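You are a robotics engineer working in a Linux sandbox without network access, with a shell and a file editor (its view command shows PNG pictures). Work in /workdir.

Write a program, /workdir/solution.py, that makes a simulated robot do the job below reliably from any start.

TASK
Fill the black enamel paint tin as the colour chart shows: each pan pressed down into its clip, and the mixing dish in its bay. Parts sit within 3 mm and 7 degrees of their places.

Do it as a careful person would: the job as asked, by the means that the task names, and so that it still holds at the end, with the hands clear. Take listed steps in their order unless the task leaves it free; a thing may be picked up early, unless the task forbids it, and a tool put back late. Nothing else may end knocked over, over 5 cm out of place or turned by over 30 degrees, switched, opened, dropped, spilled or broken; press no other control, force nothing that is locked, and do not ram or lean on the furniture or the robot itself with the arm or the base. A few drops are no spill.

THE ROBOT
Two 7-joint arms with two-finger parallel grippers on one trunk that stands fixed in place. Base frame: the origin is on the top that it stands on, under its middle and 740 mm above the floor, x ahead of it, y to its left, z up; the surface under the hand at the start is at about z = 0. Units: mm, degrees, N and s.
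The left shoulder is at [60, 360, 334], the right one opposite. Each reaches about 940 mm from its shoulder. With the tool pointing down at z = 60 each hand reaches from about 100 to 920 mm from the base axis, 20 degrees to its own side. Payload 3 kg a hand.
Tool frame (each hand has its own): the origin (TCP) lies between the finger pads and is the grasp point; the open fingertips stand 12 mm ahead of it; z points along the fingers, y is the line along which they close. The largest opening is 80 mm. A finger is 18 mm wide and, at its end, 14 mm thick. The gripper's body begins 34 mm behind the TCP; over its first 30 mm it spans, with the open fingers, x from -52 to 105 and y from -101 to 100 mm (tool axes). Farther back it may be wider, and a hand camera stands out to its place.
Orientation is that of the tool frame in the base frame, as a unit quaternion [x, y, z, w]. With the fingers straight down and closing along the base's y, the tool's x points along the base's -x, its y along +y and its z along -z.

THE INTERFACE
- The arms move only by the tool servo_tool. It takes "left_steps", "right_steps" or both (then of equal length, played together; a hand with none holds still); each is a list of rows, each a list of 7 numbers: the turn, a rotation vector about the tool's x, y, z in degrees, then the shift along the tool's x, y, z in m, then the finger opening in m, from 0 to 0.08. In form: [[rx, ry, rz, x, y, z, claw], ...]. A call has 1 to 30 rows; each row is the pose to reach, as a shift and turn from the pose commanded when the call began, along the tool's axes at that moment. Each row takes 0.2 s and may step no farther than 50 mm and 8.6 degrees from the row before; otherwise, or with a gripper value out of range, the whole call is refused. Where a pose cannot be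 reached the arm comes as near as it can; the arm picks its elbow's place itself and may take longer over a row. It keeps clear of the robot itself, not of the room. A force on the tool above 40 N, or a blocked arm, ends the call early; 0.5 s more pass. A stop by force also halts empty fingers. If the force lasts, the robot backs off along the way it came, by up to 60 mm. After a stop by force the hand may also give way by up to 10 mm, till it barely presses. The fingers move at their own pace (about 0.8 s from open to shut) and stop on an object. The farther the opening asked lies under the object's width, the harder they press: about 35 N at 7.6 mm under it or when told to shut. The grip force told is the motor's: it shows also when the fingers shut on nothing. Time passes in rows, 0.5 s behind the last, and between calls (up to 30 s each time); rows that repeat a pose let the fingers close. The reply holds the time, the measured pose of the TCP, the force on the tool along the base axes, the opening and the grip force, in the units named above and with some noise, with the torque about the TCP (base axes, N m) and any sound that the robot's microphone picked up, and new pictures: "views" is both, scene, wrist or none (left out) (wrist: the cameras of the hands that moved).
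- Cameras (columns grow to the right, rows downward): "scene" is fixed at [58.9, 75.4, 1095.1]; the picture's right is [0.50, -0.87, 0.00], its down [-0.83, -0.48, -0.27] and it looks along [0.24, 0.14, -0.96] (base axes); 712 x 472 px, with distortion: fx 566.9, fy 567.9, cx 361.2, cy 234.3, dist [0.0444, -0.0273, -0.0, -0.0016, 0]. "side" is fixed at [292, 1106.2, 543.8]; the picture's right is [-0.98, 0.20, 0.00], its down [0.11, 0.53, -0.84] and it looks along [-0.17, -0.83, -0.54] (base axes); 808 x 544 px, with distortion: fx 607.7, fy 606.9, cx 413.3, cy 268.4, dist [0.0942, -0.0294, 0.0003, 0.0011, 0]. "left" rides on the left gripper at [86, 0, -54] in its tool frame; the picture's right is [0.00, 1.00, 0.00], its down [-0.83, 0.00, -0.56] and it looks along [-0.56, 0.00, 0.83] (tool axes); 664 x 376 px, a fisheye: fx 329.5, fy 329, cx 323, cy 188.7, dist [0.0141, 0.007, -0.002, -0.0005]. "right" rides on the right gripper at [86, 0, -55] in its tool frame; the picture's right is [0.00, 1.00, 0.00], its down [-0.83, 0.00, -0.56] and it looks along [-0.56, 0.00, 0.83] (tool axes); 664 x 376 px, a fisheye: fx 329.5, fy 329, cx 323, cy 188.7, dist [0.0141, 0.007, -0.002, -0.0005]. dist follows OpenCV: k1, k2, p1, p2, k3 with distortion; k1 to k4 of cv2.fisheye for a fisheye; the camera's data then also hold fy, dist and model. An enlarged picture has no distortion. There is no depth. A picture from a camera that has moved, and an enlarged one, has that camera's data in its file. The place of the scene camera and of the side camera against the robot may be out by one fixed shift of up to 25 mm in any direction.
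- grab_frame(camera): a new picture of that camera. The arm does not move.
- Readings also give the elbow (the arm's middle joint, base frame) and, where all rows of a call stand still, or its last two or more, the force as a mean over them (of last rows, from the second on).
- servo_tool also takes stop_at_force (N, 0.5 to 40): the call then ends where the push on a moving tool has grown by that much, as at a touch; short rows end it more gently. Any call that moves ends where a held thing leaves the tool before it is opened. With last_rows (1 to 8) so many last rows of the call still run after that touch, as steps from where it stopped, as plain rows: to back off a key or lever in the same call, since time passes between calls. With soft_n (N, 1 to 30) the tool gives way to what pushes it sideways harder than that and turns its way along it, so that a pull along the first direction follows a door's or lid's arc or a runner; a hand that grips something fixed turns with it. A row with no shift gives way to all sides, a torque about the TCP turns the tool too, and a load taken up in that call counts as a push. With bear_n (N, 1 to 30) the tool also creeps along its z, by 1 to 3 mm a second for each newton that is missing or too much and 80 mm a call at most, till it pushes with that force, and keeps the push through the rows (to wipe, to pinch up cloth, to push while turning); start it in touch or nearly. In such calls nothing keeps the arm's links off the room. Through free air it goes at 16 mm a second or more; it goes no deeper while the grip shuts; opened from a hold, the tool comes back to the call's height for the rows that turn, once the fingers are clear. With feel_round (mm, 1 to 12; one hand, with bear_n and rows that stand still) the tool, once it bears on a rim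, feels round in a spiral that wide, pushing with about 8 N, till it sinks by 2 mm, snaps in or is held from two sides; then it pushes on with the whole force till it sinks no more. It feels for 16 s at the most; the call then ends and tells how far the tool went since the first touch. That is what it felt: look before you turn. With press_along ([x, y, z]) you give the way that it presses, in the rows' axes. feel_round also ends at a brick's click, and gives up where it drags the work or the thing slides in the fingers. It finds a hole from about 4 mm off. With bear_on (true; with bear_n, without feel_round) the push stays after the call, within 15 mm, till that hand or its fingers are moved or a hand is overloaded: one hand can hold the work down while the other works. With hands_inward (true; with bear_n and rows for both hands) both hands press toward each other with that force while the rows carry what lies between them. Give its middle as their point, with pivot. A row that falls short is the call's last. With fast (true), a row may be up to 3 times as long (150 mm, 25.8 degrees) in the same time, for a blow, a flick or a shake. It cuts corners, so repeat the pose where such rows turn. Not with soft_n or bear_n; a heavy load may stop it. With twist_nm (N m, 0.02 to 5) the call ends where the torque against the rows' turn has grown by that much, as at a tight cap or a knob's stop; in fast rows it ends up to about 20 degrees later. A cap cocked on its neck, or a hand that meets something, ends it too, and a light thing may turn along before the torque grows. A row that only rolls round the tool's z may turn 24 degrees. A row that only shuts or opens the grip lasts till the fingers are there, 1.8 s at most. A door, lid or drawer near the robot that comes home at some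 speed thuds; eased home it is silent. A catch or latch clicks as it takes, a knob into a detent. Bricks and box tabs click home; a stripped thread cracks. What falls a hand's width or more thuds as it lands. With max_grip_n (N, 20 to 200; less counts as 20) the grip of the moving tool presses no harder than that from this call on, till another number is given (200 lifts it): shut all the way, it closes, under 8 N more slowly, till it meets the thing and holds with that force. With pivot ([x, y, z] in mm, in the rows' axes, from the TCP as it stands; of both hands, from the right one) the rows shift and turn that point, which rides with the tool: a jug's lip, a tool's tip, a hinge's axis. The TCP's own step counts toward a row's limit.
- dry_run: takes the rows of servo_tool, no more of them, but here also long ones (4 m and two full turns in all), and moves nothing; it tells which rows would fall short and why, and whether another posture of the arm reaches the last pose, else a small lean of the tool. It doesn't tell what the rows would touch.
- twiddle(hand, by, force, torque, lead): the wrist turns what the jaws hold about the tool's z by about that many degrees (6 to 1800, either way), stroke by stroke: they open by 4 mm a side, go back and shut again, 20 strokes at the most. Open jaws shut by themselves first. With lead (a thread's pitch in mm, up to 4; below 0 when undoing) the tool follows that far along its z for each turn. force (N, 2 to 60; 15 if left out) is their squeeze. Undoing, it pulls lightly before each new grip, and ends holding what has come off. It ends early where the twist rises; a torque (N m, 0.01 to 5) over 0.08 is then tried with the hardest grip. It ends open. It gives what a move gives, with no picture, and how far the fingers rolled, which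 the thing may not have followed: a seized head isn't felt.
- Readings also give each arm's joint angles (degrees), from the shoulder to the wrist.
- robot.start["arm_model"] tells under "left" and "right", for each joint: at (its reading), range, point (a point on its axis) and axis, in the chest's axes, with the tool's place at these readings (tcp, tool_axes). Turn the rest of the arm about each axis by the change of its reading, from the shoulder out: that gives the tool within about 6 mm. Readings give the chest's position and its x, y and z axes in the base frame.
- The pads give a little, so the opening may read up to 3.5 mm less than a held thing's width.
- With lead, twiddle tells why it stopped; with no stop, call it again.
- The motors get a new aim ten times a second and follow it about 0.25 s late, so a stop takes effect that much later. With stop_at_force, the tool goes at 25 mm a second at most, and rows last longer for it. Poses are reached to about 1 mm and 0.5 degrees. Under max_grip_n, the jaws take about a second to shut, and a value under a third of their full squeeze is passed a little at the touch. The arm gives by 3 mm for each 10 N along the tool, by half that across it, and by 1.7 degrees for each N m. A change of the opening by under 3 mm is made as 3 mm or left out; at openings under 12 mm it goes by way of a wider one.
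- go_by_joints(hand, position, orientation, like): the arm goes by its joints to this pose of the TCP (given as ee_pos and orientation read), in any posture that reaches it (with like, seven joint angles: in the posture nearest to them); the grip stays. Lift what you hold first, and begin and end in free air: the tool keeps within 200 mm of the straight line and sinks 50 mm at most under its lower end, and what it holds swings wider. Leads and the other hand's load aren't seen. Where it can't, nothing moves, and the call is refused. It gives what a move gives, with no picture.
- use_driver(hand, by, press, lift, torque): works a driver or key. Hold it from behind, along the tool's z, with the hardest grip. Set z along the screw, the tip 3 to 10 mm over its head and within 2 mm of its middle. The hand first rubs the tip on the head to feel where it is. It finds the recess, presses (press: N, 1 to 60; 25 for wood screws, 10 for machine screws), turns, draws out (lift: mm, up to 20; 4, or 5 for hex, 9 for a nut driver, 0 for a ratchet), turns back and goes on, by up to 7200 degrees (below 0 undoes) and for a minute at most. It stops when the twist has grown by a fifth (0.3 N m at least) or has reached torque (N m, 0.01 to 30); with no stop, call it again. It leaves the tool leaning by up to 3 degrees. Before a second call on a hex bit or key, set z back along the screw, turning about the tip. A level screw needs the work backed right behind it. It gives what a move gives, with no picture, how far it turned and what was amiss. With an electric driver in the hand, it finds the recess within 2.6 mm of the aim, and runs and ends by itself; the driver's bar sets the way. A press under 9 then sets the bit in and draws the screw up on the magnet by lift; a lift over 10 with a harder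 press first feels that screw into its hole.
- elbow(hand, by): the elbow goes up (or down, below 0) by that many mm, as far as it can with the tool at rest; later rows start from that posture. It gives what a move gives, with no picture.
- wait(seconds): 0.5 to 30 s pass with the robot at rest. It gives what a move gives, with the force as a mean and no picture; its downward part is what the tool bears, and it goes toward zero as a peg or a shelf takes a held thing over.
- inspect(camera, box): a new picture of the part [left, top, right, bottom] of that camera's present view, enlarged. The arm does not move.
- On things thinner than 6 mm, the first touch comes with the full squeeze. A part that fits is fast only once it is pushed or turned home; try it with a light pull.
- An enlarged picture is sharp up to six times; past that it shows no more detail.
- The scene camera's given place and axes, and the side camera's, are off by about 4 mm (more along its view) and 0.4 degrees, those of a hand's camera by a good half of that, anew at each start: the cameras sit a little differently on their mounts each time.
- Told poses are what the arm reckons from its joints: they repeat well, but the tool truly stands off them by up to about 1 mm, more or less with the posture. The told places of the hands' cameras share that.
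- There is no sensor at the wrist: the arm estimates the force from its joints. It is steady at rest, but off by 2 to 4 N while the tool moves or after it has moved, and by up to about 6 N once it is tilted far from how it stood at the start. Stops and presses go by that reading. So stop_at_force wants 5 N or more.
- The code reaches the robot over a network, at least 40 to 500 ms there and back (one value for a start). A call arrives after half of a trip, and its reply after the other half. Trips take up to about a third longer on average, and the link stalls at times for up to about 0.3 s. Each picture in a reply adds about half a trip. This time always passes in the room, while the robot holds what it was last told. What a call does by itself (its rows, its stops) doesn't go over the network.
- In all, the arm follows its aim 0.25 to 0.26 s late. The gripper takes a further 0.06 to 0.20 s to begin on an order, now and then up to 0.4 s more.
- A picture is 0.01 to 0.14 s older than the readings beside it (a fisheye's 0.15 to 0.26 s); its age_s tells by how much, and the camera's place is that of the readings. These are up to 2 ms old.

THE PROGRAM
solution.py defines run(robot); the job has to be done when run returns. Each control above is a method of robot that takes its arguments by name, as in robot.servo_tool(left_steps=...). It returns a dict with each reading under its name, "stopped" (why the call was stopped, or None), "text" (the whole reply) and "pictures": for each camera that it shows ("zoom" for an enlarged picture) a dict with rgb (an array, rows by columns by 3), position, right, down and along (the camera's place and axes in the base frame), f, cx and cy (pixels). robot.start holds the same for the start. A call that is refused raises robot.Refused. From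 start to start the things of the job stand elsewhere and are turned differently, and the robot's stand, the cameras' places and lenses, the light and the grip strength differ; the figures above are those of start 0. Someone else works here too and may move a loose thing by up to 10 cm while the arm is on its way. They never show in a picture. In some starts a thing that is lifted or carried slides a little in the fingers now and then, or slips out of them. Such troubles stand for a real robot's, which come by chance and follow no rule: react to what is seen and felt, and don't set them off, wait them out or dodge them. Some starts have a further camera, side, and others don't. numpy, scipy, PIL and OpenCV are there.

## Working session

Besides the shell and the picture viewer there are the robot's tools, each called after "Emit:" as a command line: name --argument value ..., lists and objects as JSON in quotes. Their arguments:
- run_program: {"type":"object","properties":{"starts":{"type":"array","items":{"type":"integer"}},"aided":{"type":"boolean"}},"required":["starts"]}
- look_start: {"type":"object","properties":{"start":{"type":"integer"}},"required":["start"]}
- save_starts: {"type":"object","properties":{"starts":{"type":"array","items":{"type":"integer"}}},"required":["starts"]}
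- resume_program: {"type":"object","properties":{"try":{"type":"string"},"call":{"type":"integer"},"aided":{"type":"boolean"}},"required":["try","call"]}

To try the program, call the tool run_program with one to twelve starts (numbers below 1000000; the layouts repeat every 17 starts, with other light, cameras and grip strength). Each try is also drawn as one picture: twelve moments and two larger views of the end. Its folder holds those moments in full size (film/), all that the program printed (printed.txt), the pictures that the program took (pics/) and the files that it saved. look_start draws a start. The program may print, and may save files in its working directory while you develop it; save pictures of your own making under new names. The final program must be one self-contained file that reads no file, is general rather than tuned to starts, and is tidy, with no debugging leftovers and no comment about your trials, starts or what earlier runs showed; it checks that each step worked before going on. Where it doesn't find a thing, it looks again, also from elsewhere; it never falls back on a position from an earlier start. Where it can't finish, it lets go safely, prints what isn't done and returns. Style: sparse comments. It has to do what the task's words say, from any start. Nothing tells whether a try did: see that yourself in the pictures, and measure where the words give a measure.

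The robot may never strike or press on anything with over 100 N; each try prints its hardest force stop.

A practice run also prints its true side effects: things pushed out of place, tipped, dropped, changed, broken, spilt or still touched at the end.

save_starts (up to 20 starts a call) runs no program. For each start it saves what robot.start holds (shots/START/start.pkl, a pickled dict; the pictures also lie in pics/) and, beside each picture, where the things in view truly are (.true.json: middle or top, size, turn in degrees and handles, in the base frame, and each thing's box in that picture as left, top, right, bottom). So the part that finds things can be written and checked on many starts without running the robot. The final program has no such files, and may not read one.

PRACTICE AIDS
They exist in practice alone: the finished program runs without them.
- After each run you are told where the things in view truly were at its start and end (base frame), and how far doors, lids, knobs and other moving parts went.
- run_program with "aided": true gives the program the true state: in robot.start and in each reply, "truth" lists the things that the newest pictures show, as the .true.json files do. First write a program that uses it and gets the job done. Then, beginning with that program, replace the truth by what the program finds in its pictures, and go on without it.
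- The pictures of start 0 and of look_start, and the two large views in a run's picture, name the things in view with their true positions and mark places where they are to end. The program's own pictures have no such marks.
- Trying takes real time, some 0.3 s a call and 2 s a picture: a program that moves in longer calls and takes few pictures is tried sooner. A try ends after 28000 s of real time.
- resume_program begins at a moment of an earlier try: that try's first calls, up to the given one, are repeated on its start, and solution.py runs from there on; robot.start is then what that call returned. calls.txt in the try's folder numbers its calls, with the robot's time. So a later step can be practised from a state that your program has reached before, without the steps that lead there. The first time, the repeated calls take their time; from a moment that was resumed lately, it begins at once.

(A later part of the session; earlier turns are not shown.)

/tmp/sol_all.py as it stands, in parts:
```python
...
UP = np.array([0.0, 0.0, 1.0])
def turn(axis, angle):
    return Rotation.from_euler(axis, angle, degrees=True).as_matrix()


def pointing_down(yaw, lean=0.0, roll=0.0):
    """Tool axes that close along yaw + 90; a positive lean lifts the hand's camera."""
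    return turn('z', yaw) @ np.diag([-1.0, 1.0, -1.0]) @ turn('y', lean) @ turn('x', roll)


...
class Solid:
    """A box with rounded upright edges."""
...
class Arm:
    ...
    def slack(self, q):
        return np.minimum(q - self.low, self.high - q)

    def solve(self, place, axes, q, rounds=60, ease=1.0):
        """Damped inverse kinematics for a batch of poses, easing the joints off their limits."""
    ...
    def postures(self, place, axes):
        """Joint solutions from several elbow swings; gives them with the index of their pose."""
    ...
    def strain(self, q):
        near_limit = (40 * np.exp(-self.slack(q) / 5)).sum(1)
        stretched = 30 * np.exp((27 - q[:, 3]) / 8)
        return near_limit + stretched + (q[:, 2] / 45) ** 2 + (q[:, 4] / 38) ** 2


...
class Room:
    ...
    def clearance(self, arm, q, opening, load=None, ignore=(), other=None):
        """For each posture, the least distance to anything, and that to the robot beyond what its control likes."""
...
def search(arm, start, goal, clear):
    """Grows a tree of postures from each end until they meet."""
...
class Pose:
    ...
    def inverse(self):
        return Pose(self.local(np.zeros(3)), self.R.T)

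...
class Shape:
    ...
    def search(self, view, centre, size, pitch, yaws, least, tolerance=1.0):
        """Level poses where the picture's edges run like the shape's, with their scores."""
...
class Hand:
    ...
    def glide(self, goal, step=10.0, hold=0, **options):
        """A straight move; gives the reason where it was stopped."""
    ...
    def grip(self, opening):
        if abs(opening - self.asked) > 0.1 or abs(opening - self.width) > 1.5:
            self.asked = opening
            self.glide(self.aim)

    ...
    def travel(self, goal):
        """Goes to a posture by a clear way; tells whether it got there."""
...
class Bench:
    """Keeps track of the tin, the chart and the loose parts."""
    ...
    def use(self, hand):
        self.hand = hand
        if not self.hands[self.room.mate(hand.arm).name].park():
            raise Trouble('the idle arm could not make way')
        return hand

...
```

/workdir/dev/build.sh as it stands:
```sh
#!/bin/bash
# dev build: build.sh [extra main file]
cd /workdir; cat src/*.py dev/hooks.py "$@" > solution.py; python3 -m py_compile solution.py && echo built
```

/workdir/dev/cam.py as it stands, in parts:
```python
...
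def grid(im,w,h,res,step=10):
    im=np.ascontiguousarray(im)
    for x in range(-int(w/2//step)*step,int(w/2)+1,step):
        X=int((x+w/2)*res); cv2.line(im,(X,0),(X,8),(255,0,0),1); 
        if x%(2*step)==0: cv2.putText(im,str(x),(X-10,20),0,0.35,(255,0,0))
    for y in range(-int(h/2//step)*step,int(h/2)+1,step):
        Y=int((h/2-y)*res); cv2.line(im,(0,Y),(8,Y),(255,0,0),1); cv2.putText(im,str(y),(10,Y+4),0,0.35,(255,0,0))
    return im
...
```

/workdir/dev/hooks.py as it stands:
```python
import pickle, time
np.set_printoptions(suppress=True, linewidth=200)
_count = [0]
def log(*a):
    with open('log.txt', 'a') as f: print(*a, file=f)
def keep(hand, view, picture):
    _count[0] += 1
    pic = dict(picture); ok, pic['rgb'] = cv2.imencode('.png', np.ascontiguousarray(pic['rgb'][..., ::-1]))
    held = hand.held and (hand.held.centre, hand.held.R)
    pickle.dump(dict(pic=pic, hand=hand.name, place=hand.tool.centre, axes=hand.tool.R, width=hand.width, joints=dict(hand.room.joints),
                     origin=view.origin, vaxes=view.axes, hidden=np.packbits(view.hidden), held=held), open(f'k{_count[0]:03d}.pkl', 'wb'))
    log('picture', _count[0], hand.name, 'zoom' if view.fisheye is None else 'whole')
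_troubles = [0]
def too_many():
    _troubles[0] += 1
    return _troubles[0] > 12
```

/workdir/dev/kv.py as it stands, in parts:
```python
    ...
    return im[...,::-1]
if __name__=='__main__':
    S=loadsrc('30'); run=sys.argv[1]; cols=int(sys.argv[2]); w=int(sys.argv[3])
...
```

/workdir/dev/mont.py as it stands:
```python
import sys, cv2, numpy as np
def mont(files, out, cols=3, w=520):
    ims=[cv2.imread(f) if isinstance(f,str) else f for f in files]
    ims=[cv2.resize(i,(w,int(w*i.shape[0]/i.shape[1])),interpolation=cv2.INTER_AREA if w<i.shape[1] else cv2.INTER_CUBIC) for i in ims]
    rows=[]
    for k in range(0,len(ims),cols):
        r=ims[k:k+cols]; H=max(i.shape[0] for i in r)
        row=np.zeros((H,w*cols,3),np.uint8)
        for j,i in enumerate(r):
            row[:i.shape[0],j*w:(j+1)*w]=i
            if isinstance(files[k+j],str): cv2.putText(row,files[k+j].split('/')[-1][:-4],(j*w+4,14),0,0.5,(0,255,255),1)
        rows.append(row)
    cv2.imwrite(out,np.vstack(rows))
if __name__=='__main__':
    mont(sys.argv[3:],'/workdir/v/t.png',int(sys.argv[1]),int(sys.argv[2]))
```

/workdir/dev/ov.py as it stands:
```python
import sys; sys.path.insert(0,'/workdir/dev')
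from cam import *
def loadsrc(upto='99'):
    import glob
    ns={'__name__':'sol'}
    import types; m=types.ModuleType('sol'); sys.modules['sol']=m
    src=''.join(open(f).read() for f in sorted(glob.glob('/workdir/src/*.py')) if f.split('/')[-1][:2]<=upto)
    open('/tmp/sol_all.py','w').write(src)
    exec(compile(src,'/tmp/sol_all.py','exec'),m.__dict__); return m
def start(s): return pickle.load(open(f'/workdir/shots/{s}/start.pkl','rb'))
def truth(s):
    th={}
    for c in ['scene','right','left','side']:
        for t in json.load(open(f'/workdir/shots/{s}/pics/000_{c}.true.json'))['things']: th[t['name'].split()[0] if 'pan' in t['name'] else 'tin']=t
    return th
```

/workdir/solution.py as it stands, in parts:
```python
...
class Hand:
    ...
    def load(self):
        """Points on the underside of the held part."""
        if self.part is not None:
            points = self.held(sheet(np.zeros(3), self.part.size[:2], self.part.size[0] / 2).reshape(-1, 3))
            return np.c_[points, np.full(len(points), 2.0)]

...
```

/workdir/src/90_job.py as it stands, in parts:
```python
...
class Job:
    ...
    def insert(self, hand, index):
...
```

```bash
cd /workdir && cat dev/dry_main.py; cat runs/012_start0/log.txt | cut -c1-200 | head -70
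```

```text
import re
def run(robot):
    B = Bench(robot)
    for hand in B.hands.values():
        hand.glide(Pose(np.array([min(hand.aim.centre[0], 440), hand.aim.centre[1], 370]), hand.aim.R), 40)
    B.room.solids['unseen'] = [Solid((500, 0, 80), (1200, 3000, 160)), Solid((750, 0, 145), (500, 3000, 290))]
    for name, bearing, cases in (('left', 60, [(0, l, 25) for l in (30, 40, 50, 55, 60, 70, 85)] + [(r, l, 25) for l in (50, 60) for r in (10, 20, 30, 45)] + [(0, 60, 12), (0, 60, 60), (20, 30, 20), (45, 30, 20)]),
                                 ('right', -30, [(180, 0, z) for z in (19, 80, 140)] + [(0, 30, z) for z in (19, 80, 140, 200)] + [(r, 0, 19) for r in (165, 150, 120, 105)] + [(180, -10, 19), (150, -20, 19)])):
        hand = B.use(B.hands[name]); hand.grip(34); c = np.array([60, 360, 0.]); out = turn('z', bearing)[:, 0]; line = []
        for rel, lean, z in cases:
            R = pointing_down(bearing + rel + 0., lean); far = c + out * 270 + z * UP
            q, _ = hand.arm.postures([far * [1, 1, 0] + 235 * UP], [R])
            q = [x for x in q[np.argsort(hand.arm.strain(q))] if hand.arm.slack(x).min() > 6 and B.room.clearance(hand.arm, x[None], 34)[0] > 5] if len(q) else []
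            if not any(hand.travel(x) for x in q[:3]): line.append(f'{rel}/{lean}/{z}:-'); continue
            res = []
            for claw in (0.034, 0.0):
                rs = np.r_[270, np.linspace(230, 62, 29)]
                for _ in range(2):
                    rows = []
                    for r in rs:
                        ch = hand.aim.inverse() @ Pose(c + out * r + z * UP, R)
                        rows.append(np.r_[Rotation.from_matrix(ch.R).as_rotvec(degrees=True), ch.centre / 1000, claw].tolist())
                    m = re.search(r'\(row (\d+): (.*?); short', robot.dry_run(**{name + '_steps': rows})['text'])
                    if not m: res.append('ok'); break
                    r = rs[int(m[1]) - 1]; rs = np.r_[270, np.linspace(r + 12, r - 2, 29)]
                else: res.append(f'{r:.0f}' + ('' if 'body' in m[2] else '?'))
            line.append(f'{rel}/{lean}/{z}:' + ','.join(dict.fromkeys(res)))
        print(name, ' '.join(line))
    0.0 r [480.4  67.8 254. ] w 79.9 F [0.0, 0.0, 0.0]  
    0.0 l [438.1 484.5 346.1] w 79.9 F [0.0, 0.0, 0.0]  
    1.5 r [440.1  67.3 370.8] w 79.9 F [0.8, -1.7, 1.0]  
    2.4 l [437.9 484.6 369.8] w 79.9 F [-1.5, -0.4, -1.0]  
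    4.3 l [367.2 359.9 641.9] w 79.9 F [-1.0, 0.0, -0.7]  
    5.6 r [440.4  67.3 370.3] w 34.0 F [0.7, -1.9, 1.0]  
    7.6 r [451.7 231.9 319.3] w 34.0 F [0.2, 0.1, 1.9]  
    9.6 r [390.1 360.2 214.5] w 34.0 F [1.1, -2.4, 0.6]  
    14.0 r [326.1 366.7 208.6] w 34.0 F [0.1, 0.5, -0.9]  
    15.7 r [389.6 360.4 215. ] w 34.0 F [0.7, 0.4, 1.0]  
    18.4 r [389.9 359.5 214.7] w 34.0 F [1.2, -0.6, -1.6]  
    20.6 r [346.6 195.1 214.9] w 34.0 F [-1.4, 1.9, 0.9]  
    23.8 r [346.4 195.3 214.5] w 34.0 F [0.6, 0.0, 1.7]  
    27.0 r [345.7 195.2 214.8] w 34.0 F [-0.5, -0.6, 1.7]  
    31.3 r [345.9 195.1 214.6] w 34.0 F [0.3, -0.4, -0.5]  
    35.0 r [346.5 194.8 214.7] w 34.0 F [1.3, -0.9, 1.2]  
    40.2 r [346.1 195.3 214.7] w 34.0 F [-0.8, 0.7, 1.7]  
    43.9 r [345.4 195.1 214.7] w 34.0 F [-0.2, 1.1, 1.3]  
    46.4 r [345.9 194.9 214.3] w 34.0 F [-1.2, -1.1, -0.4]  
    48.6 r [225.3  74.3 214.3] w 34.0 F [1.9, 1.5, 2.1]  
    51.8 r [225.3  74.5 214.2] w 34.0 F [0.5, -0.4, 1.0]  
    54.1 r [219.1  84.9 285.6] w 34.0 F [1.8, -0.3, 0.7]  
    56.2 r [225.2  74.4 214.9] w 34.0 F [0.1, -1.6, 0.8]  
    58.5 r [219.   85.6 283. ] w 34.0 F [0.1, -2.1, 1.8]  
    60.7 r [225.3  73.9 214.8] w 34.0 F [0.8, -1.4, 0.6]  
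    63.8 r [225.6  74.2 215.1] w 34.0 F [-0.4, -1.1, 1.7]  
    68.7 r [225.   74.3 214.5] w 34.0 F [0.2, 0.1, -0.5]  
    72.3 r [225.3  74.1 214.2] w 34.0 F [-1.6, -0.3, 1.5]  
    74.7 r [225.5  74.5 214.4] w 34.0 F [1.0, -0.1, -1.0]  
    77.9 r [ 60.2  30.2 214.4] w 34.0 F [0.4, -0.1, 1.9]  
    83.3 r [330.6  -0.4 214.7] w 34.0 F [-1.5, -0.4, -0.2]  
    86.5 r [330.4  -0.4 214.3] w 34.0 F [-0.8, -0.5, 1.3]  
    89.8 r [330.5  -0.4 214.4] w 34.0 F [-0.3, -1.6, 1.5]  
    94.1 r [330.4  -0.3 214.8] w 34.0 F [-0.6, 0.7, 1.5]  
    97.9 r [330.2  -0.1 214.2] w 34.0 F [-1.2, -1.4, 1.4]  
    103.2 r [330.3  -0.  214.7] w 34.0 F [-0.3, -0.3, 1.2]  
    107.1 r [330.1  -0.3 214.5] w 34.0 F [0.0, 0.3, -1.1]  
    109.5 r [330.2  -0.3 214.7] w 34.0 F [0.9, 0.0, -1.1]  
    112.2 r [ 422.3 -191.4  285.1] w 34.0 F [-0.9, -0.1, 1.4]  
    114.2 r [ 420.1 -360.3  284.4] w 34.0 F [-1.4, -1.2, 2.1]  
    115.4 r [ 420.2 -360.5  214.6] w 34.0 F [-0.1, -1.6, 0.0]  
    117.9 r [ 407.6 -267.5  283.7] w 34.0 F [0.8, 1.0, 0.5]  
    122.0 r [240.1 -48.5 214.3] w 34.0 F [0.4, -0.4, 1.6]  
    125.2 r [240.3 -48.6 214.4] w 34.0 F [-0.6, 1.5, 1.5]  
    128.4 r [240.3 -48.7 214.4] w 34.0 F [-0.2, -0.5, 0.5]  
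    132.7 r [240.  -48.3 214.4] w 34.0 F [-0.9, 0.6, -0.4]  
    137.0 r [240.3 -48.3 214.9] w 34.0 F [-1.2, 1.6, 3.5]  
    142.3 r [239.9 -48.9 214.3] w 34.0 F [-0.1, 0.0, 1.0]  
    146.5 r [240.  -47.9 214.8] w 34.0 F [0.0, -2.3, -0.8]  
    148.9 r [ 417.6 -185.2  429.5] w 34.0 F [-0.9, 1.6, 1.2]  
    150.9 r [ 367.1 -360.4  642.1] w 34.0 F [0.7, -2.6, 1.0]  
    152.1 l [366.9 360.3 642.1] w 34.3 F [0.3, -0.5, 0.5]  
    154.6 l [573.5  29.3 524.3] w 34.3 F [-0.7, -0.5, 0.7]  
    156.8 l [ 390.1 -360.1  214.9] w 34.3 F [-0.7, 0.4, 0.7]  
    160.8 l [ 359.2 -363.9  211.7] w 34.3 F [0.2, -0.8, 0.5]  
    164.3 l [ 329.5 -366.3  209.9] w 34.3 F [-1.4, -0.1, -1.1]  
    165.4 l [ 390.  -360.4  214.7] w 34.3 F [-2.5, -0.9, 0.3]  
    168.2 l [ 390.  -360.3  215.2] w 34.3 F [-1.3, -1.2, -0.9]  
    170.4 l [ 345.8 -194.4  215.3] w 34.3 F [-0.4, -1.0, 0.0]  
    173.6 l [ 345.8 -194.6  214.9] w 34.3 F [0.7, 0.0, 0.0]  
    178.0 l [ 345.5 -194.7  215.3] w 34.3 F [-1.3, -1.6, 1.4]  
    182.0 l [ 345.4 -194.8  214.8] w 34.3 F [0.2, 0.6, 0.9]  
    185.9 l [ 345.6 -194.8  214.6] w 34.3 F [-1.4, -0.3, 0.0]  
    189.4 l [ 345.6 -195.1  215. ] w 34.3 F [-1.9, 0.3, 0.2]  
    192.9 l [ 344.7 -190.4  209.1] w 34.3 F [0.1, 0.0, 0.0]  
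    196.1 l [ 345.3 -194.9  214.8] w 34.3 F [-1.8, -1.4, 0.0]  
    201.2 l [ 345.9 -195.1  215.3] w 34.3 F [-2.0, -1.6, -0.3]  
    204.0 l [ 346.2 -195.   215.3] w 34.3 F [-1.3, -0.8, 0.1]  
    207.8 l [ 345.8 -195.3  214.9] w 34.3 F [-0.9, -1.2, 0.3]  
    210.0 l [225.1 -74.4 215.8] w 34.3 F [-0.7, 0.8, 0.9]  
```

View /workdir/runs/016_start12/film.png

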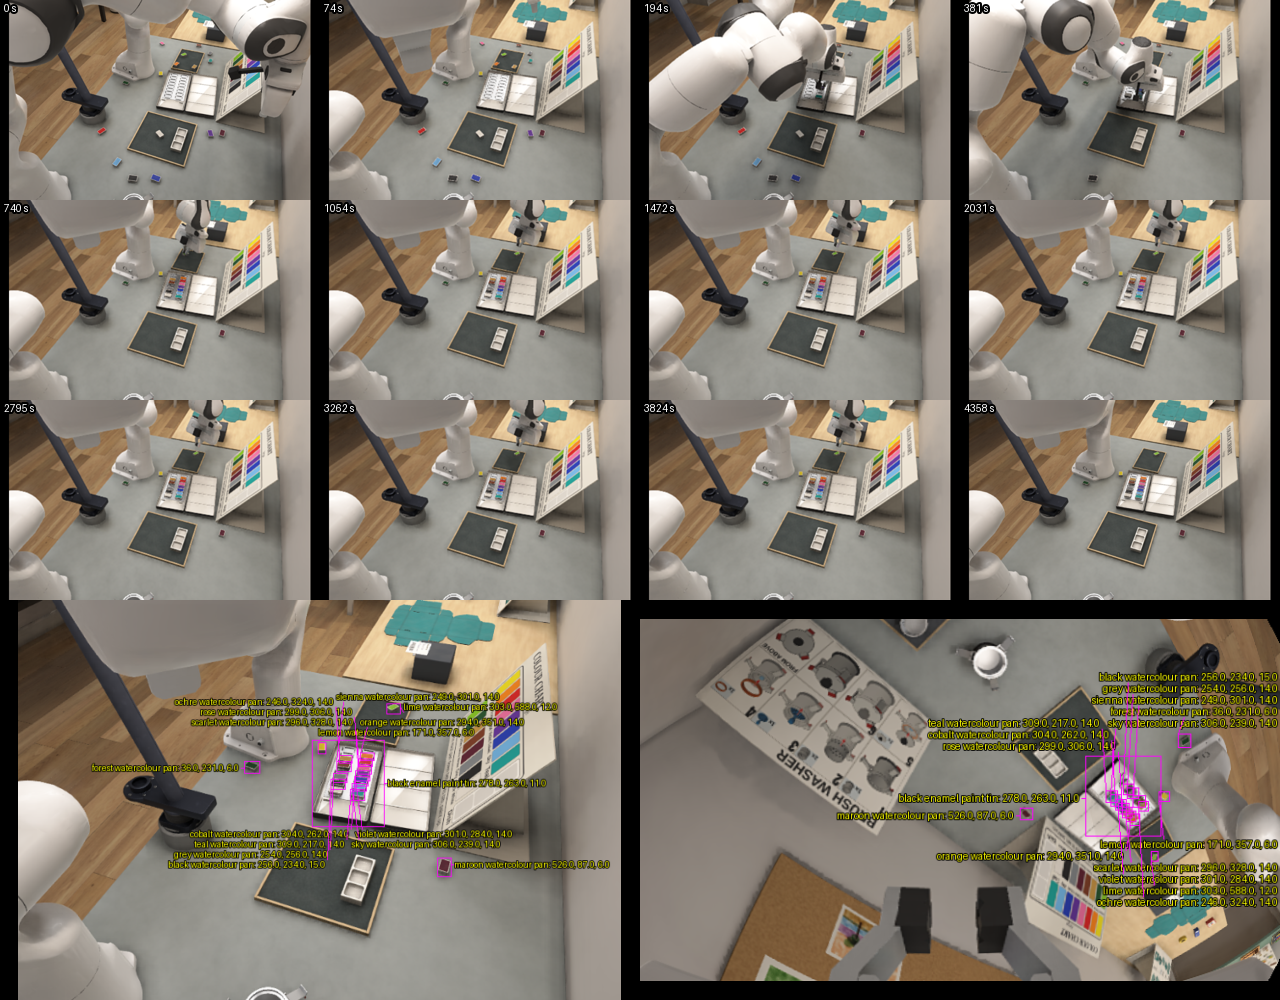

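```bash
cd /workdir && cat runs/012_start0/printed.txt | cut -c1-900; echo; cat runs/013_start0/printed.txt | cut -c1-900; tail -32 runs/012_start0/solution.py | head -24 | cut -c1-220; python3 -c "
import pickle; d=pickle.load(open('runs/012_start0/dry.pkl','rb')); print(len(d)); print(d[0])"
```

```text
left 0/30/25:150 0/40/25:132 0/50/25:114 0/55/25:105 0/60/25:96 0/70/25:96 0/85/25:102 10/50/25:114 20/50/25:116 30/50/25:117 45/50/25:116 10/60/25:96 20/60/25:98 30/60/25:104 45/60/25:112 0/60/12:96 0/60/60:105 20/30/20:151 45/30/20:138
right 180/0/19:153 180/0/80:153 180/0/140:122? 0/30/19:161 0/30/80:124? 0/30/140:114 0/30/200:134? 165/0/19:156 150/0/19:153 120/0/19:189 105/0/19:200 180/-10/19:144 150/-20/19:138
    pic = dict(picture); ok, pic['rgb'] = cv2.imencode('.png', np.ascontiguousarray(pic['rgb'][..., ::-1]))
    held = hand.held and (hand.held.centre, hand.held.R)
    pickle.dump(dict(pic=pic, hand=hand.name, place=hand.tool.centre, axes=hand.tool.R, width=hand.width, joints=dict(hand.room.joints),
                     origin=view.origin, vaxes=view.axes, hidden=np.packbits(view.hidden), held=held), open(f'k{_count[0]:03d}.pkl', 'wb'))
    log('picture', _count[0], hand.name, 'zoom' if view.fisheye is None else 'whole')
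def run(robot):
    B = Bench(robot); out = []
    for hand in B.hands.values():
        hand.glide(Pose(np.array([min(hand.aim.centre[0], 440), hand.aim.centre[1], 370]), hand.aim.R), 40)
    B.room.solids['unseen'] = [Solid((500, 0, 80), (1200, 3000, 160)), Solid((750, 0, 145), (500, 3000, 290))]
    name = 'right' if robot.start['left_ee_pos'][0] > 0 and SIDE[0] else 'left'
    for name in ('right', 'left'):
        hand = B.use(B.hands[name]); hand.grip(34)
        s = 1 if name == 'left' else -1
        targets = [((60, -360 * s), b * s) for b in (0, 30, 60, 90)] + [((0, 0), b * s) for b in (0, 45, 80)] + [((60, 360 * s), b * s) for b in (0, -60, 60)]
        for (cx, cy), bearing in targets:
            out_dir = turn('z', bearing)[:, 0]; c = np.array([cx, cy, 19.])
            if name == 'left' and cy == 0: continue
            for rel, lean in ((180, 0), (90, 0), (0, 0), (135, 0), (0, 30), (180, -20), (90, 30), (180, 40)):
                R = pointing_down(bearing + rel, lean)
                far = c + out_dir * (330 if cy != 360 * s else 360)
                q, _ = hand.arm.postures([far * [1, 1, 0] + 215 * UP], [R])
                q = [x for x in q[np.argsort(hand.arm.strain(q))] if hand.arm.slack(x).min() > 10 and B.room.clearance(hand.arm, x[None], 34)[0] > 12] if len(q) else []
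                if not q or not hand.travel(q[0]): continue
71
{'hand': 'right', 'c': array([ 60., 360.,  19.]), 'bearing': 0, 'rel': 0, 'lean': 0, 'far': array([390., 360.,  19.]), 'dir': array([1., 0., 0.]), 'R': array([[-1.,  0.,  0.],
       [ 0.,  1.,  0.],
       [ 0.,  0., -1.]]), 'q': array([63.8, 58. ,  3.4, 45.6, -3. , 76.5, 66.5]), 'reply': {'stopped': None, 'text': "right hand would fall short: row 14, 15, 16, 17, 18, 19, 20, 21, 22, 23, 24, 25, 26, 27, 28, 29, 30 (row 14: the arm would meet the robot's body; short by 10.0 mm and 0.0 degrees; no clear posture reaches the last pose from here)", 'right hand would fall short': "row 14, 15, 16, 17, 18, 19, 20, 21, 22, 23, 24, 25, 26, 27, 28, 29, 30 (row 14: the arm would meet the robot's body; short by 10.0 mm and 0.0 degrees; no clear posture reaches the last pose from here)"}}
```

```bash
cd /workdir && cat > dev/dry_main.py <<'EOF'
import re
def run(robot):
    B = Bench(robot); out = []
    seed = int(abs(robot.start['right_ee_pos'][0] * 10 + robot.start['left_ee_pos'][1] * 1000)) + int(robot.start['pictures']['scene']['rgb'].sum() % 1000)
    rng = np.random.default_rng(seed)
    for hand in B.hands.values():
        hand.glide(Pose(np.array([min(hand.aim.centre[0], 440), hand.aim.centre[1], 370]), hand.aim.R), 40)
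    B.room.solids['unseen'] = [Solid((500, 0, 80), (1200, 3000, 160)), Solid((750, 0, 145), (500, 3000, 290))]
    plan = [('left', 360, -125, 125, 16), ('right', 360, -130, 20, 12), ('right', 0, -110, 110, 5), ('right', -360, -60, 125, 7), ('left', -360, -20, 130, 5)]
    for name, cy, b0, b1, n in plan:
        hand = B.use(B.hands[name]); c = np.array([60 * (cy != 0), cy, 0.]); done = 0
        for _ in range(200):
            if done == n: break
            bearing = rng.uniform(b0, b1); kind = rng.random()
            rel, lean = (rng.uniform(-50, 50), rng.uniform(45, 65)) if kind < .4 else (rng.uniform(-180, 180), rng.uniform(-25, 50))
            R = pointing_down(bearing + rel, lean); way = turn('z', bearing)[:, 0]
            q, _ = hand.arm.postures([c + way * 160 + 25 * UP], [R])
            q = q[hand.arm.slack(q).min(1) > 8] if len(q) else q
            if not len(q): continue
            q = q[np.argsort(hand.arm.strain(q))][:1]
            if hand.arm.strain(q)[0] > 30: continue
            for r, z in ((200, 60), (240, 130), (250, 225)):
                q, ok = hand.arm.solve((c + way * r + z * UP)[None], R[None], q, 30, 0.3)
            if not ok[0] or (np.ravel(B.room.clearance(hand.arm, q, 34)) < [8, -5]).any(): continue
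            try:
                if not hand.travel(q[0]): continue
            except Trouble: continue
            done += 1
            hand.grip(float(rng.choice([0, 23, 34, 60])))
            for k in range(8):
                b, rl, ln, z = bearing + rng.uniform(-12, 12), rel + rng.uniform(-18, 18), lean + rng.uniform(-9, 9), rng.uniform(16, 45)
                R = pointing_down(b + rl, ln); way = turn('z', b)[:, 0]
                rs = np.r_[250, np.linspace(230, 62, 29)]; res = None
                for _ in range(2):
                    rows = []
                    for r in rs:
                        ch = hand.aim.inverse() @ Pose(c + way * r + z * UP, R)
                        rows.append(np.r_[Rotation.from_matrix(ch.R).as_rotvec(degrees=True), ch.centre / 1000, hand.asked / 1000].tolist())
                    text = robot.dry_run(**{name + '_steps': rows})['text']
                    m = re.search(r'\(row (\d+): (.*?); short by ([\d.]+) mm', text)
                    if not m: break
                    r = rs[int(m[1]) - 1]; res = (r, m[2], float(m[3]), int(m[1])); rs = np.r_[250, np.linspace(r + 12, r - 2, 29)]
                out.append(dict(hand=name, c=c, b=b, rel=rl, lean=ln, z=z, width=hand.width, q=hand.joints.copy(), res=res, model=None))
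        pickle.dump(out, open('dry.pkl', 'wb'))
    print(len(out))
EOF
dev/build.sh dev/dry_main.py
```

```text
built
```

Emit:
run_program --starts '[0,1,2,3,4,5,6,7]'

```text
start 0: the program ran to its end; ended at 384 s after 850 calls; force stops 0; side effects: none; picture: runs/017_start0/film.png
truly, at the start (base frame, mm): black enamel paint tin middle [301.0, 264.0, 11.0], turned -97.0 degrees; lemon watercolour pan middle [371.0, 437.0, 6.0], turned -129.0 degrees; orange watercolour pan middle [387.0, 541.0, 6.0], turned 117.0 degrees; scarlet watercolour pan middle [348.0, 63.0, 12.0], turned -91.0 degrees; rose watercolour pan middle [382.0, 592.0, 6.0], turned -86.0 degrees; violet watercolour pan middle [226.0, -80.0, 12.0], turned -26.0 degrees; cobalt watercolour pan middle [174.0, -173.0, 6.0], turned -64.0 degrees; sky watercolour pan middle [448.0, 95.0, 6.0], turned -129.0 degrees; teal watercolour pan middle [108.0, 605.0, 6.0], turned -154.0 degrees; lime watercolour pan middle [236.0, 562.0, 12.0], turned -33.0 degrees; forest watercolour pan middle [537.0, -60.0, 6.0], turned -81.0 degrees; ochre watercolour pan middle [258.0, 679.0, 6.0], turned 36.0 degrees; sienna watercolour pan middle [422.0, 441.0, 6.0], turned -78.0 degrees; maroon watercolour pan middle [83.0, -21.0, 6.0], turned -144.0 degrees; grey watercolour pan middle [229.0, 507.0, 12.0], turned -160.0 degrees; black watercolour pan middle [270.0, -196.0, 6.0], turned -174.0 degrees
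truly, at the end (base frame, mm): black enamel paint tin middle [301.0, 264.0, 11.0], turned -97.0 degrees; lemon watercolour pan middle [371.0, 437.0, 6.0], turned -129.0 degrees; orange watercolour pan middle [387.0, 541.0, 6.0], turned 117.0 degrees; scarlet watercolour pan middle [348.0, 63.0, 12.0], turned -91.0 degrees; rose watercolour pan middle [382.0, 592.0, 6.0], turned -86.0 degrees; violet watercolour pan middle [226.0, -80.0, 12.0], turned -26.0 degrees; cobalt watercolour pan middle [174.0, -173.0, 6.0], turned -64.0 degrees; sky watercolour pan middle [448.0, 95.0, 6.0], turned -129.0 degrees; teal watercolour pan middle [108.0, 605.0, 6.0], turned -154.0 degrees; lime watercolour pan middle [236.0, 562.0, 12.0], turned -33.0 degrees; forest watercolour pan middle [537.0, -60.0, 6.0], turned -81.0 degrees; ochre watercolour pan middle [258.0, 679.0, 6.0], turned 36.0 degrees; sienna watercolour pan middle [422.0, 441.0, 6.0], turned -78.0 degrees; maroon watercolour pan middle [83.0, -21.0, 6.0], turned -144.0 degrees; grey watercolour pan middle [229.0, 507.0, 12.0], turned -160.0 degrees; black watercolour pan middle [270.0, -196.0, 6.0], turned -174.0 degrees
360

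start 1: the program ran to its end; ended at 438 s after 842 calls; force stops 0; side effects: none; picture: runs/017_start1/film.png
truly, at the start (base frame, mm): black enamel paint tin middle [310.0, 163.0, 11.0], turned -87.0 degrees; lemon watercolour pan middle [239.0, 487.0, 12.0], turned 144.0 degrees; orange watercolour pan middle [325.0, 447.0, 6.0], turned -82.0 degrees; scarlet watercolour pan middle [324.0, -33.0, 12.0], turned 146.0 degrees; rose watercolour pan middle [387.0, 419.0, 6.0], turned 94.0 degrees; violet watercolour pan middle [338.0, -261.0, 6.0], turned -116.0 degrees; cobalt watercolour pan middle [260.0, -268.0, 6.0], turned 32.0 degrees; sky watercolour pan middle [538.0, -36.0, 6.0], turned -130.0 degrees; teal watercolour pan middle [359.0, 569.0, 6.0], turned -137.0 degrees; lime watercolour pan middle [177.0, 396.0, 12.0], turned -26.0 degrees; forest watercolour pan middle [232.0, -128.0, 12.0], turned 17.0 degrees; ochre watercolour pan middle [236.0, 435.0, 12.0], turned -61.0 degrees; sienna watercolour pan middle [335.0, 403.0, 6.0], turned 79.0 degrees; maroon watercolour pan middle [122.0, 54.0, 6.0], turned -56.0 degrees; grey watercolour pan middle [196.0, 240.0, 6.0], turned -109.0 degrees; black watercolour pan middle [158.0, -205.0, 6.0], turned -12.0 degrees
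truly, at the end (base frame, mm): black enamel paint tin middle [310.0, 163.0, 11.0], turned -87.0 degrees; lemon watercolour pan middle [239.0, 487.0, 12.0], turned 144.0 degrees; orange watercolour pan middle [325.0, 447.0, 6.0], turned -82.0 degrees; scarlet watercolour pan middle [324.0, -33.0, 12.0], turned 146.0 degrees; rose watercolour pan middle [387.0, 419.0, 6.0], turned 94.0 degrees; violet watercolour pan middle [338.0, -261.0, 6.0], turned -116.0 degrees; cobalt watercolour pan middle [260.0, -268.0, 6.0], turned 32.0 degrees; sky watercolour pan middle [538.0, -36.0, 6.0], turned -130.0 degrees; teal watercolour pan middle [359.0, 569.0, 6.0], turned -137.0 degrees; lime watercolour pan middle [177.0, 396.0, 12.0], turned -26.0 degrees; forest watercolour pan middle [232.0, -128.0, 12.0], turned 17.0 degrees; ochre watercolour pan middle [236.0, 435.0, 12.0], turned -61.0 degrees; sienna watercolour pan middle [335.0, 403.0, 6.0], turned 79.0 degrees; maroon watercolour pan middle [122.0, 54.0, 6.0], turned -56.0 degrees; grey watercolour pan middle [196.0, 240.0, 6.0], turned -109.0 degrees; black watercolour pan middle [158.0, -205.0, 6.0], turned -12.0 degrees
360

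start 2: the program ran to its end; ended at 391 s after 869 calls; force stops 0; side effects: none; picture: runs/017_start2/film.png
truly, at the start (base frame, mm): black enamel paint tin middle [273.0, 160.0, 11.0], turned -89.0 degrees; lemon watercolour pan middle [401.0, 548.0, 6.0], turned 1.0 degrees; orange watercolour pan middle [76.0, 468.0, 6.0], turned -76.0 degrees; scarlet watercolour pan middle [263.0, -131.0, 12.0], turned 26.0 degrees; rose watercolour pan middle [236.0, 499.0, 12.0], turned -103.0 degrees; violet watercolour pan middle [84.0, 104.0, 6.0], turned -73.0 degrees; cobalt watercolour pan middle [288.0, -55.0, 12.0], turned 151.0 degrees; sky watercolour pan middle [246.0, -23.0, 12.0], turned -95.0 degrees; teal watercolour pan middle [158.0, 102.0, 6.0], turned 9.0 degrees; lime watercolour pan middle [408.0, 342.0, 6.0], turned -137.0 degrees; forest watercolour pan middle [79.0, 36.0, 6.0], turned 87.0 degrees; ochre watercolour pan middle [113.0, 237.0, 6.0], turned -6.0 degrees; sienna watercolour pan middle [408.0, 400.0, 6.0], turned -10.0 degrees; maroon watercolour pan middle [180.0, -224.0, 6.0], turned -166.0 degrees; grey watercolour pan middle [305.0, 568.0, 6.0], turned -79.0 degrees; black watercolour pan middle [85.0, -49.0, 6.0], turned -37.0 degrees
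truly, at the end (base frame, mm): black enamel paint tin middle [273.0, 160.0, 11.0], turned -89.0 degrees; lemon watercolour pan middle [401.0, 548.0, 6.0], turned 1.0 degrees; orange watercolour pan middle [76.0, 468.0, 6.0], turned -76.0 degrees; scarlet watercolour pan middle [263.0, -131.0, 12.0], turned 26.0 degrees; rose watercolour pan middle [236.0, 499.0, 12.0], turned -103.0 degrees; violet watercolour pan middle [84.0, 104.0, 6.0], turned -73.0 degrees; cobalt watercolour pan middle [288.0, -55.0, 12.0], turned 151.0 degrees; sky watercolour pan middle [246.0, -23.0, 12.0], turned -95.0 degrees; teal watercolour pan middle [158.0, 102.0, 6.0], turned 9.0 degrees; lime watercolour pan middle [408.0, 342.0, 6.0], turned -137.0 degrees; forest watercolour pan middle [79.0, 36.0, 6.0], turned 87.0 degrees; ochre watercolour pan middle [113.0, 237.0, 6.0], turned -6.0 degrees; sienna watercolour pan middle [408.0, 400.0, 6.0], turned -10.0 degrees; maroon watercolour pan middle [180.0, -224.0, 6.0], turned -166.0 degrees; grey watercolour pan middle [305.0, 568.0, 6.0], turned -79.0 degrees; black watercolour pan middle [85.0, -49.0, 6.0], turned -37.0 degrees
360

start 3: the program ran to its end; ended at 521 s after 843 calls; force stops 0; side effects: none; picture: runs/017_start3/film.png
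truly, at the start (base frame, mm): black enamel paint tin middle [314.0, 67.0, 11.0], turned -168.0 degrees; lemon watercolour pan middle [449.0, 229.0, 6.0], turned -123.0 degrees; orange watercolour pan middle [441.0, 460.0, 6.0], turned -3.0 degrees; scarlet watercolour pan middle [315.0, -328.0, 6.0], turned -34.0 degrees; rose watercolour pan middle [513.0, 351.0, 6.0], turned -62.0 degrees; violet watercolour pan middle [440.0, -179.0, 6.0], turned 8.0 degrees; cobalt watercolour pan middle [404.0, -318.0, 6.0], turned -113.0 degrees; sky watercolour pan middle [296.0, -238.0, 12.0], turned -29.0 degrees; teal watercolour pan middle [251.0, 334.0, 12.0], turned 70.0 degrees; lime watercolour pan middle [164.0, 442.0, 6.0], turned -43.0 degrees; forest watercolour pan middle [293.0, -161.0, 12.0], turned -167.0 degrees; ochre watercolour pan middle [265.0, 489.0, 6.0], turned 80.0 degrees; sienna watercolour pan middle [351.0, 348.0, 12.0], turned -10.0 degrees; maroon watercolour pan middle [108.0, -103.0, 6.0], turned -152.0 degrees; grey watercolour pan middle [189.0, 387.0, 6.0], turned 140.0 degrees; black watercolour pan middle [169.0, -69.0, 6.0], turned 42.0 degrees
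truly, at the end (base frame, mm): black enamel paint tin middle [314.0, 67.0, 11.0], turned -168.0 degrees; lemon watercolour pan middle [449.0, 229.0, 6.0], turned -123.0 degrees; orange watercolour pan middle [441.0, 460.0, 6.0], turned -3.0 degrees; scarlet watercolour pan middle [315.0, -328.0, 6.0], turned -34.0 degrees; rose watercolour pan middle [513.0, 351.0, 6.0], turned -62.0 degrees; violet watercolour pan middle [440.0, -179.0, 6.0], turned 8.0 degrees; cobalt watercolour pan middle [404.0, -318.0, 6.0], turned -113.0 degrees; sky watercolour pan middle [296.0, -238.0, 12.0], turned -29.0 degrees; teal watercolour pan middle [251.0, 334.0, 12.0], turned 70.0 degrees; lime watercolour pan middle [164.0, 442.0, 6.0], turned -43.0 degrees; forest watercolour pan middle [293.0, -161.0, 12.0], turned -167.0 degrees; ochre watercolour pan middle [265.0, 489.0, 6.0], turned 80.0 degrees; sienna watercolour pan middle [351.0, 348.0, 12.0], turned -10.0 degrees; maroon watercolour pan middle [108.0, -103.0, 6.0], turned -152.0 degrees; grey watercolour pan middle [189.0, 387.0, 6.0], turned 140.0 degrees; black watercolour pan middle [169.0, -69.0, 6.0], turned 42.0 degrees
360

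start 4: the program ran to its end; ended at 460 s after 849 calls; force stops 0; side effects: none; picture: runs/017_start4/film.png
truly, at the start (base frame, mm): black enamel paint tin middle [363.0, 17.0, 11.0], turned 7.0 degrees; lemon watercolour pan middle [477.0, 325.0, 6.0], turned 1.0 degrees; orange watercolour pan middle [110.0, 222.0, 6.0], turned -52.0 degrees; scarlet watercolour pan middle [310.0, -278.0, 12.0], turned 83.0 degrees; rose watercolour pan middle [397.0, 467.0, 6.0], turned 24.0 degrees; violet watercolour pan middle [369.0, -392.0, 6.0], turned 174.0 degrees; cobalt watercolour pan middle [243.0, -180.0, 12.0], turned -93.0 degrees; sky watercolour pan middle [469.0, -130.0, 6.0], turned -107.0 degrees; teal watercolour pan middle [317.0, 238.0, 12.0], turned -179.0 degrees; lime watercolour pan middle [264.0, 344.0, 12.0], turned -45.0 degrees; forest watercolour pan middle [178.0, -153.0, 6.0], turned 6.0 degrees; ochre watercolour pan middle [423.0, 312.0, 6.0], turned -150.0 degrees; sienna watercolour pan middle [410.0, 387.0, 6.0], turned -40.0 degrees; maroon watercolour pan middle [319.0, -229.0, 12.0], turned 17.0 degrees; grey watercolour pan middle [250.0, 492.0, 6.0], turned 81.0 degrees; black watercolour pan middle [147.0, 145.0, 6.0], turned -111.0 degrees
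truly, at the end (base frame, mm): black enamel paint tin middle [363.0, 17.0, 11.0], turned 7.0 degrees; lemon watercolour pan middle [477.0, 325.0, 6.0], turned 1.0 degrees; scarlet watercolour pan middle [310.0, -278.0, 12.0], turned 83.0 degrees; rose watercolour pan middle [397.0, 467.0, 6.0], turned 24.0 degrees; violet watercolour pan middle [369.0, -392.0, 6.0], turned 174.0 degrees; cobalt watercolour pan middle [243.0, -180.0, 12.0], turned -93.0 degrees; sky watercolour pan middle [469.0, -130.0, 6.0], turned -107.0 degrees; teal watercolour pan middle [317.0, 238.0, 12.0], turned -179.0 degrees; lime watercolour pan middle [264.0, 344.0, 12.0], turned -45.0 degrees; forest watercolour pan middle [178.0, -153.0, 6.0], turned 6.0 degrees; ochre watercolour pan middle [423.0, 312.0, 6.0], turned -150.0 degrees; sienna watercolour pan middle [410.0, 387.0, 6.0], turned -40.0 degrees; maroon watercolour pan middle [319.0, -229.0, 12.0], turned 17.0 degrees; grey watercolour pan middle [250.0, 492.0, 6.0], turned 81.0 degrees; black watercolour pan middle [147.0, 145.0, 6.0], turned -111.0 degrees; white watercolour pan middle [232.0, -260.0, 12.0], turned -55.0 degrees
360

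start 5: the program ran to its end; ended at 321 s after 862 calls; force stops 0; side effects: none; picture: runs/017_start5/film.png
truly, at the start (base frame, mm): black enamel paint tin middle [307.0, 157.0, 11.0], turned -85.0 degrees; lemon watercolour pan middle [460.0, 550.0, 6.0], turned 39.0 degrees; orange watercolour pan middle [169.0, 29.0, 6.0], turned 165.0 degrees; scarlet watercolour pan middle [25.0, -151.0, 6.0], turned -169.0 degrees; rose watercolour pan middle [404.0, 591.0, 6.0], turned 164.0 degrees; violet watercolour pan middle [297.0, -129.0, 12.0], turned 177.0 degrees; cobalt watercolour pan middle [288.0, -29.0, 12.0], turned 144.0 degrees; sky watercolour pan middle [221.0, -271.0, 6.0], turned -91.0 degrees; teal watercolour pan middle [180.0, 543.0, 6.0], turned -143.0 degrees; lime watercolour pan middle [435.0, 368.0, 6.0], turned 114.0 degrees; forest watercolour pan middle [467.0, -22.0, 6.0], turned 158.0 degrees; ochre watercolour pan middle [447.0, 425.0, 6.0], turned 40.0 degrees; sienna watercolour pan middle [329.0, 353.0, 12.0], turned 160.0 degrees; maroon watercolour pan middle [475.0, -232.0, 6.0], turned -44.0 degrees; grey watercolour pan middle [185.0, 314.0, 6.0], turned 167.0 degrees; black watercolour pan middle [177.0, -226.0, 6.0], turned -78.0 degrees
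truly, at the end (base frame, mm): black enamel paint tin middle [307.0, 157.0, 11.0], turned -85.0 degrees; lemon watercolour pan middle [460.0, 550.0, 6.0], turned 39.0 degrees; orange watercolour pan middle [169.0, 29.0, 6.0], turned 165.0 degrees; scarlet watercolour pan middle [25.0, -151.0, 6.0], turned -169.0 degrees; rose watercolour pan middle [404.0, 591.0, 6.0], turned 164.0 degrees; violet watercolour pan middle [297.0, -129.0, 12.0], turned 177.0 degrees; cobalt watercolour pan middle [288.0, -29.0, 12.0], turned 144.0 degrees; sky watercolour pan middle [221.0, -271.0, 6.0], turned -91.0 degrees; teal watercolour pan middle [180.0, 543.0, 6.0], turned -143.0 degrees; lime watercolour pan middle [435.0, 368.0, 6.0], turned 114.0 degrees; forest watercolour pan middle [467.0, -22.0, 6.0], turned 158.0 degrees; ochre watercolour pan middle [447.0, 425.0, 6.0], turned 40.0 degrees; sienna watercolour pan middle [329.0, 353.0, 12.0], turned 160.0 degrees; maroon watercolour pan middle [475.0, -232.0, 6.0], turned -44.0 degrees; grey watercolour pan middle [185.0, 314.0, 6.0], turned 167.0 degrees; black watercolour pan middle [177.0, -226.0, 6.0], turned -78.0 degrees
360

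start 6: the program ran to its end; ended at 279 s after 850 calls; force stops 0; side effects: none; picture: runs/017_start6/film.png
truly, at the start (base frame, mm): black enamel paint tin middle [300.0, 202.0, 11.0], turned 165.0 degrees; lemon watercolour pan middle [406.0, 564.0, 6.0], turned 149.0 degrees; orange watercolour pan middle [419.0, 501.0, 6.0], turned 90.0 degrees; scarlet watercolour pan middle [283.0, -100.0, 12.0], turned 1.0 degrees; rose watercolour pan middle [339.0, 548.0, 6.0], turned -84.0 degrees; violet watercolour pan middle [252.0, -155.0, 12.0], turned 35.0 degrees; cobalt watercolour pan middle [362.0, -269.0, 6.0], turned -171.0 degrees; sky watercolour pan middle [158.0, -244.0, 6.0], turned -176.0 degrees; teal watercolour pan middle [249.0, 563.0, 6.0], turned 5.0 degrees; lime watercolour pan middle [121.0, 519.0, 6.0], turned 52.0 degrees; forest watercolour pan middle [181.0, -101.0, 6.0], turned 177.0 degrees; ochre watercolour pan middle [290.0, 500.0, 12.0], turned -165.0 degrees; sienna watercolour pan middle [419.0, 387.0, 6.0], turned -124.0 degrees; maroon watercolour pan middle [95.0, -145.0, 6.0], turned -156.0 degrees; grey watercolour pan middle [477.0, 303.0, 6.0], turned 20.0 degrees; black watercolour pan middle [467.0, 58.0, 6.0], turned 66.0 degrees
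truly, at the end (base frame, mm): black enamel paint tin middle [300.0, 202.0, 11.0], turned 165.0 degrees; lemon watercolour pan middle [406.0, 564.0, 6.0], turned 149.0 degrees; orange watercolour pan middle [419.0, 501.0, 6.0], turned 90.0 degrees; scarlet watercolour pan middle [283.0, -100.0, 12.0], turned 1.0 degrees; rose watercolour pan middle [339.0, 548.0, 6.0], turned -84.0 degrees; violet watercolour pan middle [252.0, -155.0, 12.0], turned 35.0 degrees; cobalt watercolour pan middle [362.0, -269.0, 6.0], turned -171.0 degrees; sky watercolour pan middle [158.0, -244.0, 6.0], turned -176.0 degrees; teal watercolour pan middle [249.0, 563.0, 6.0], turned 5.0 degrees; lime watercolour pan middle [121.0, 519.0, 6.0], turned 52.0 degrees; forest watercolour pan middle [181.0, -101.0, 6.0], turned 177.0 degrees; ochre watercolour pan middle [290.0, 500.0, 12.0], turned -165.0 degrees; sienna watercolour pan middle [419.0, 387.0, 6.0], turned -124.0 degrees; maroon watercolour pan middle [95.0, -145.0, 6.0], turned -156.0 degrees; grey watercolour pan middle [477.0, 303.0, 6.0], turned 20.0 degrees; black watercolour pan middle [467.0, 58.0, 6.0], turned 66.0 degrees
360

start 7: the program ran to its end; ended at 268 s after 839 calls; force stops 0; side effects: none; picture: runs/017_start7/film.png
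truly, at the start (base frame, mm): black enamel paint tin middle [214.0, -2.0, 11.0], turned 9.0 degrees; lemon watercolour pan middle [368.0, 274.0, 6.0], turned 128.0 degrees; orange watercolour pan middle [240.0, 410.0, 12.0], turned -83.0 degrees; scarlet watercolour pan middle [436.0, -52.0, 6.0], turned 173.0 degrees; rose watercolour pan middle [296.0, 286.0, 12.0], turned -118.0 degrees; violet watercolour pan middle [425.0, 10.0, 6.0], turned -39.0 degrees; cobalt watercolour pan middle [269.0, -127.0, 12.0], turned 122.0 degrees; sky watercolour pan middle [46.0, -152.0, 6.0], turned 24.0 degrees; teal watercolour pan middle [368.0, 375.0, 6.0], turned 72.0 degrees; lime watercolour pan middle [354.0, 199.0, 6.0], turned 86.0 degrees; forest watercolour pan middle [400.0, -334.0, 6.0], turned -7.0 degrees; ochre watercolour pan middle [390.0, 87.0, 6.0], turned 145.0 degrees; sienna watercolour pan middle [383.0, 148.0, 6.0], turned 90.0 degrees; maroon watercolour pan middle [172.0, -119.0, 6.0], turned -91.0 degrees; grey watercolour pan middle [296.0, 382.0, 12.0], turned -159.0 degrees; black watercolour pan middle [381.0, -184.0, 12.0], turned -113.0 degrees
truly, at the end (base frame, mm): black enamel paint tin middle [214.0, -2.0, 11.0], turned 9.0 degrees; lemon watercolour pan middle [368.0, 274.0, 6.0], turned 128.0 degrees; orange watercolour pan middle [240.0, 410.0, 12.0], turned -83.0 degrees; scarlet watercolour pan middle [436.0, -52.0, 6.0], turned 173.0 degrees; rose watercolour pan middle [296.0, 286.0, 12.0], turned -118.0 degrees; violet watercolour pan middle [425.0, 10.0, 6.0], turned -39.0 degrees; cobalt watercolour pan middle [269.0, -127.0, 12.0], turned 122.0 degrees; sky watercolour pan middle [46.0, -152.0, 6.0], turned 24.0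 degrees; teal watercolour pan middle [368.0, 375.0, 6.0], turned 72.0 degrees; lime watercolour pan middle [354.0, 199.0, 6.0], turned 86.0 degrees; forest watercolour pan middle [400.0, -334.0, 6.0], turned -7.0 degrees; ochre watercolour pan middle [390.0, 87.0, 6.0], turned 145.0 degrees; sienna watercolour pan middle [383.0, 148.0, 6.0], turned 90.0 degrees; maroon watercolour pan middle [172.0, -119.0, 6.0], turned -91.0 degrees; grey watercolour pan middle [296.0, 382.0, 12.0], turned -159.0 degrees; black watercolour pan middle [381.0, -184.0, 12.0], turned -113.0 degrees
360
```

```bash
cd /workdir && cat > dev/t_keep.py <<'EOF'
import sys,time,glob; sys.path.insert(0,'dev')
from kv import *
from fake import Fake
from collections import Counter
np.set_printoptions(suppress=True,linewidth=200)
S=loadsrc('80'); S.log=lambda *a:None
D=[d for f in sorted(glob.glob('runs/017_start*/dry.pkl')) for d in pickle.load(open(f,'rb'))]
if __name__=='__main__':
    print(len(D),Counter((d['hand'],d['c'][1],d['res'] and d['res'][1]) for d in D))
    print(np.percentile([d['res'][2] for d in D if d['res']],[5,25,50,75,95]))
    import matplotlib; matplotlib.use('Agg'); import matplotlib.pyplot as plt
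    f,ax=plt.subplots(2,3,figsize=(16,10))
    for a,(h,cy) in zip(ax.ravel(),[('left',360),('right',360),('right',0),('right',-360),('left',-360)]):
        E=[d for d in D if d['hand']==h and d['c'][1]==cy and d['res'] and 'body' in d['res'][1] and abs(d['rel'])<45 and d['lean']>57]
        a.scatter([d['b'] for d in E],[d['res'][0] for d in E],c=[abs(d['rel']) for d in E],s=14); a.set_title(f'{h} {cy}'); a.grid(); a.set_ylim(60,200)
    plt.tight_layout(); plt.savefig('v/t.png',dpi=75)
EOF
python3 dev/t_keep.py
```

```text
2880 Counter({('left', np.float64(360.0), "the arm would meet the robot's body"): 1020, ('right', np.float64(360.0), "the arm would meet the robot's body"): 713, ('right', np.float64(-360.0), "the arm would meet the robot's body"): 446, ('left', np.float64(-360.0), "the arm would meet the robot's body"): 302, ('right', np.float64(0.0), "the arm would meet the robot's body"): 287, ('right', np.float64(360.0), 'the arm is stretched'): 28, ('right', np.float64(0.0), None): 27, ('right', np.float64(360.0), 'the arm would meet the other arm'): 19, ('left', np.float64(-360.0), 'the arm is stretched'): 7, ('left', np.float64(-360.0), 'the arm would meet the other arm'): 7, ('right', np.float64(360.0), 'joint 2, 7 at its end (1 is at the shoulder)'): 6, ('left', np.float64(-360.0), 'joint 5 at its end (1 is at the shoulder)'): 4, ('right', np.float64(0.0), 'joint 1 at its end (1 is at the shoulder)'): 3, ('right', np.float64(-360.0), 'joint 3, 4 at its end (1 is at the shoulder)'): 2, ('left', np.float64(360.0), 'joint 3, 4 at its end (1 is at the shoulder)'): 2, ('left', np.float64(360.0), 'joint 1, 4 at its end (1 is at the shoulder)'): 1, ('right', np.float64(0.0), 'joint 1, 2 at its end (1 is at the shoulder)'): 1, ('right', np.float64(0.0), 'joint 1,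 6 at its end (1 is at the shoulder)'): 1, ('right', np.float64(360.0), 'joint 7 at its end (1 is at the shoulder)'): 1, ('left', np.float64(360.0), 'joint 4 at its end (1 is at the shoulder)'): 1, ('right', np.float64(360.0), 'joint 5 at its end (1 is at the shoulder)'): 1, ('right', np.float64(0.0), 'joint 2, 4 at its end (1 is at the shoulder)'): 1})
[ 3.  3.  3.  3. 18.]Traceback (most recent call last):
  File "/workdir/dev/t_keep.py", line 11, in <module>
    import matplotlib; matplotlib.use('Agg'); import matplotlib.pyplot as plt
    ^^^^^^^^^^^^^^^^^
ModuleNotFoundError: No module named 'matplotlib'
```

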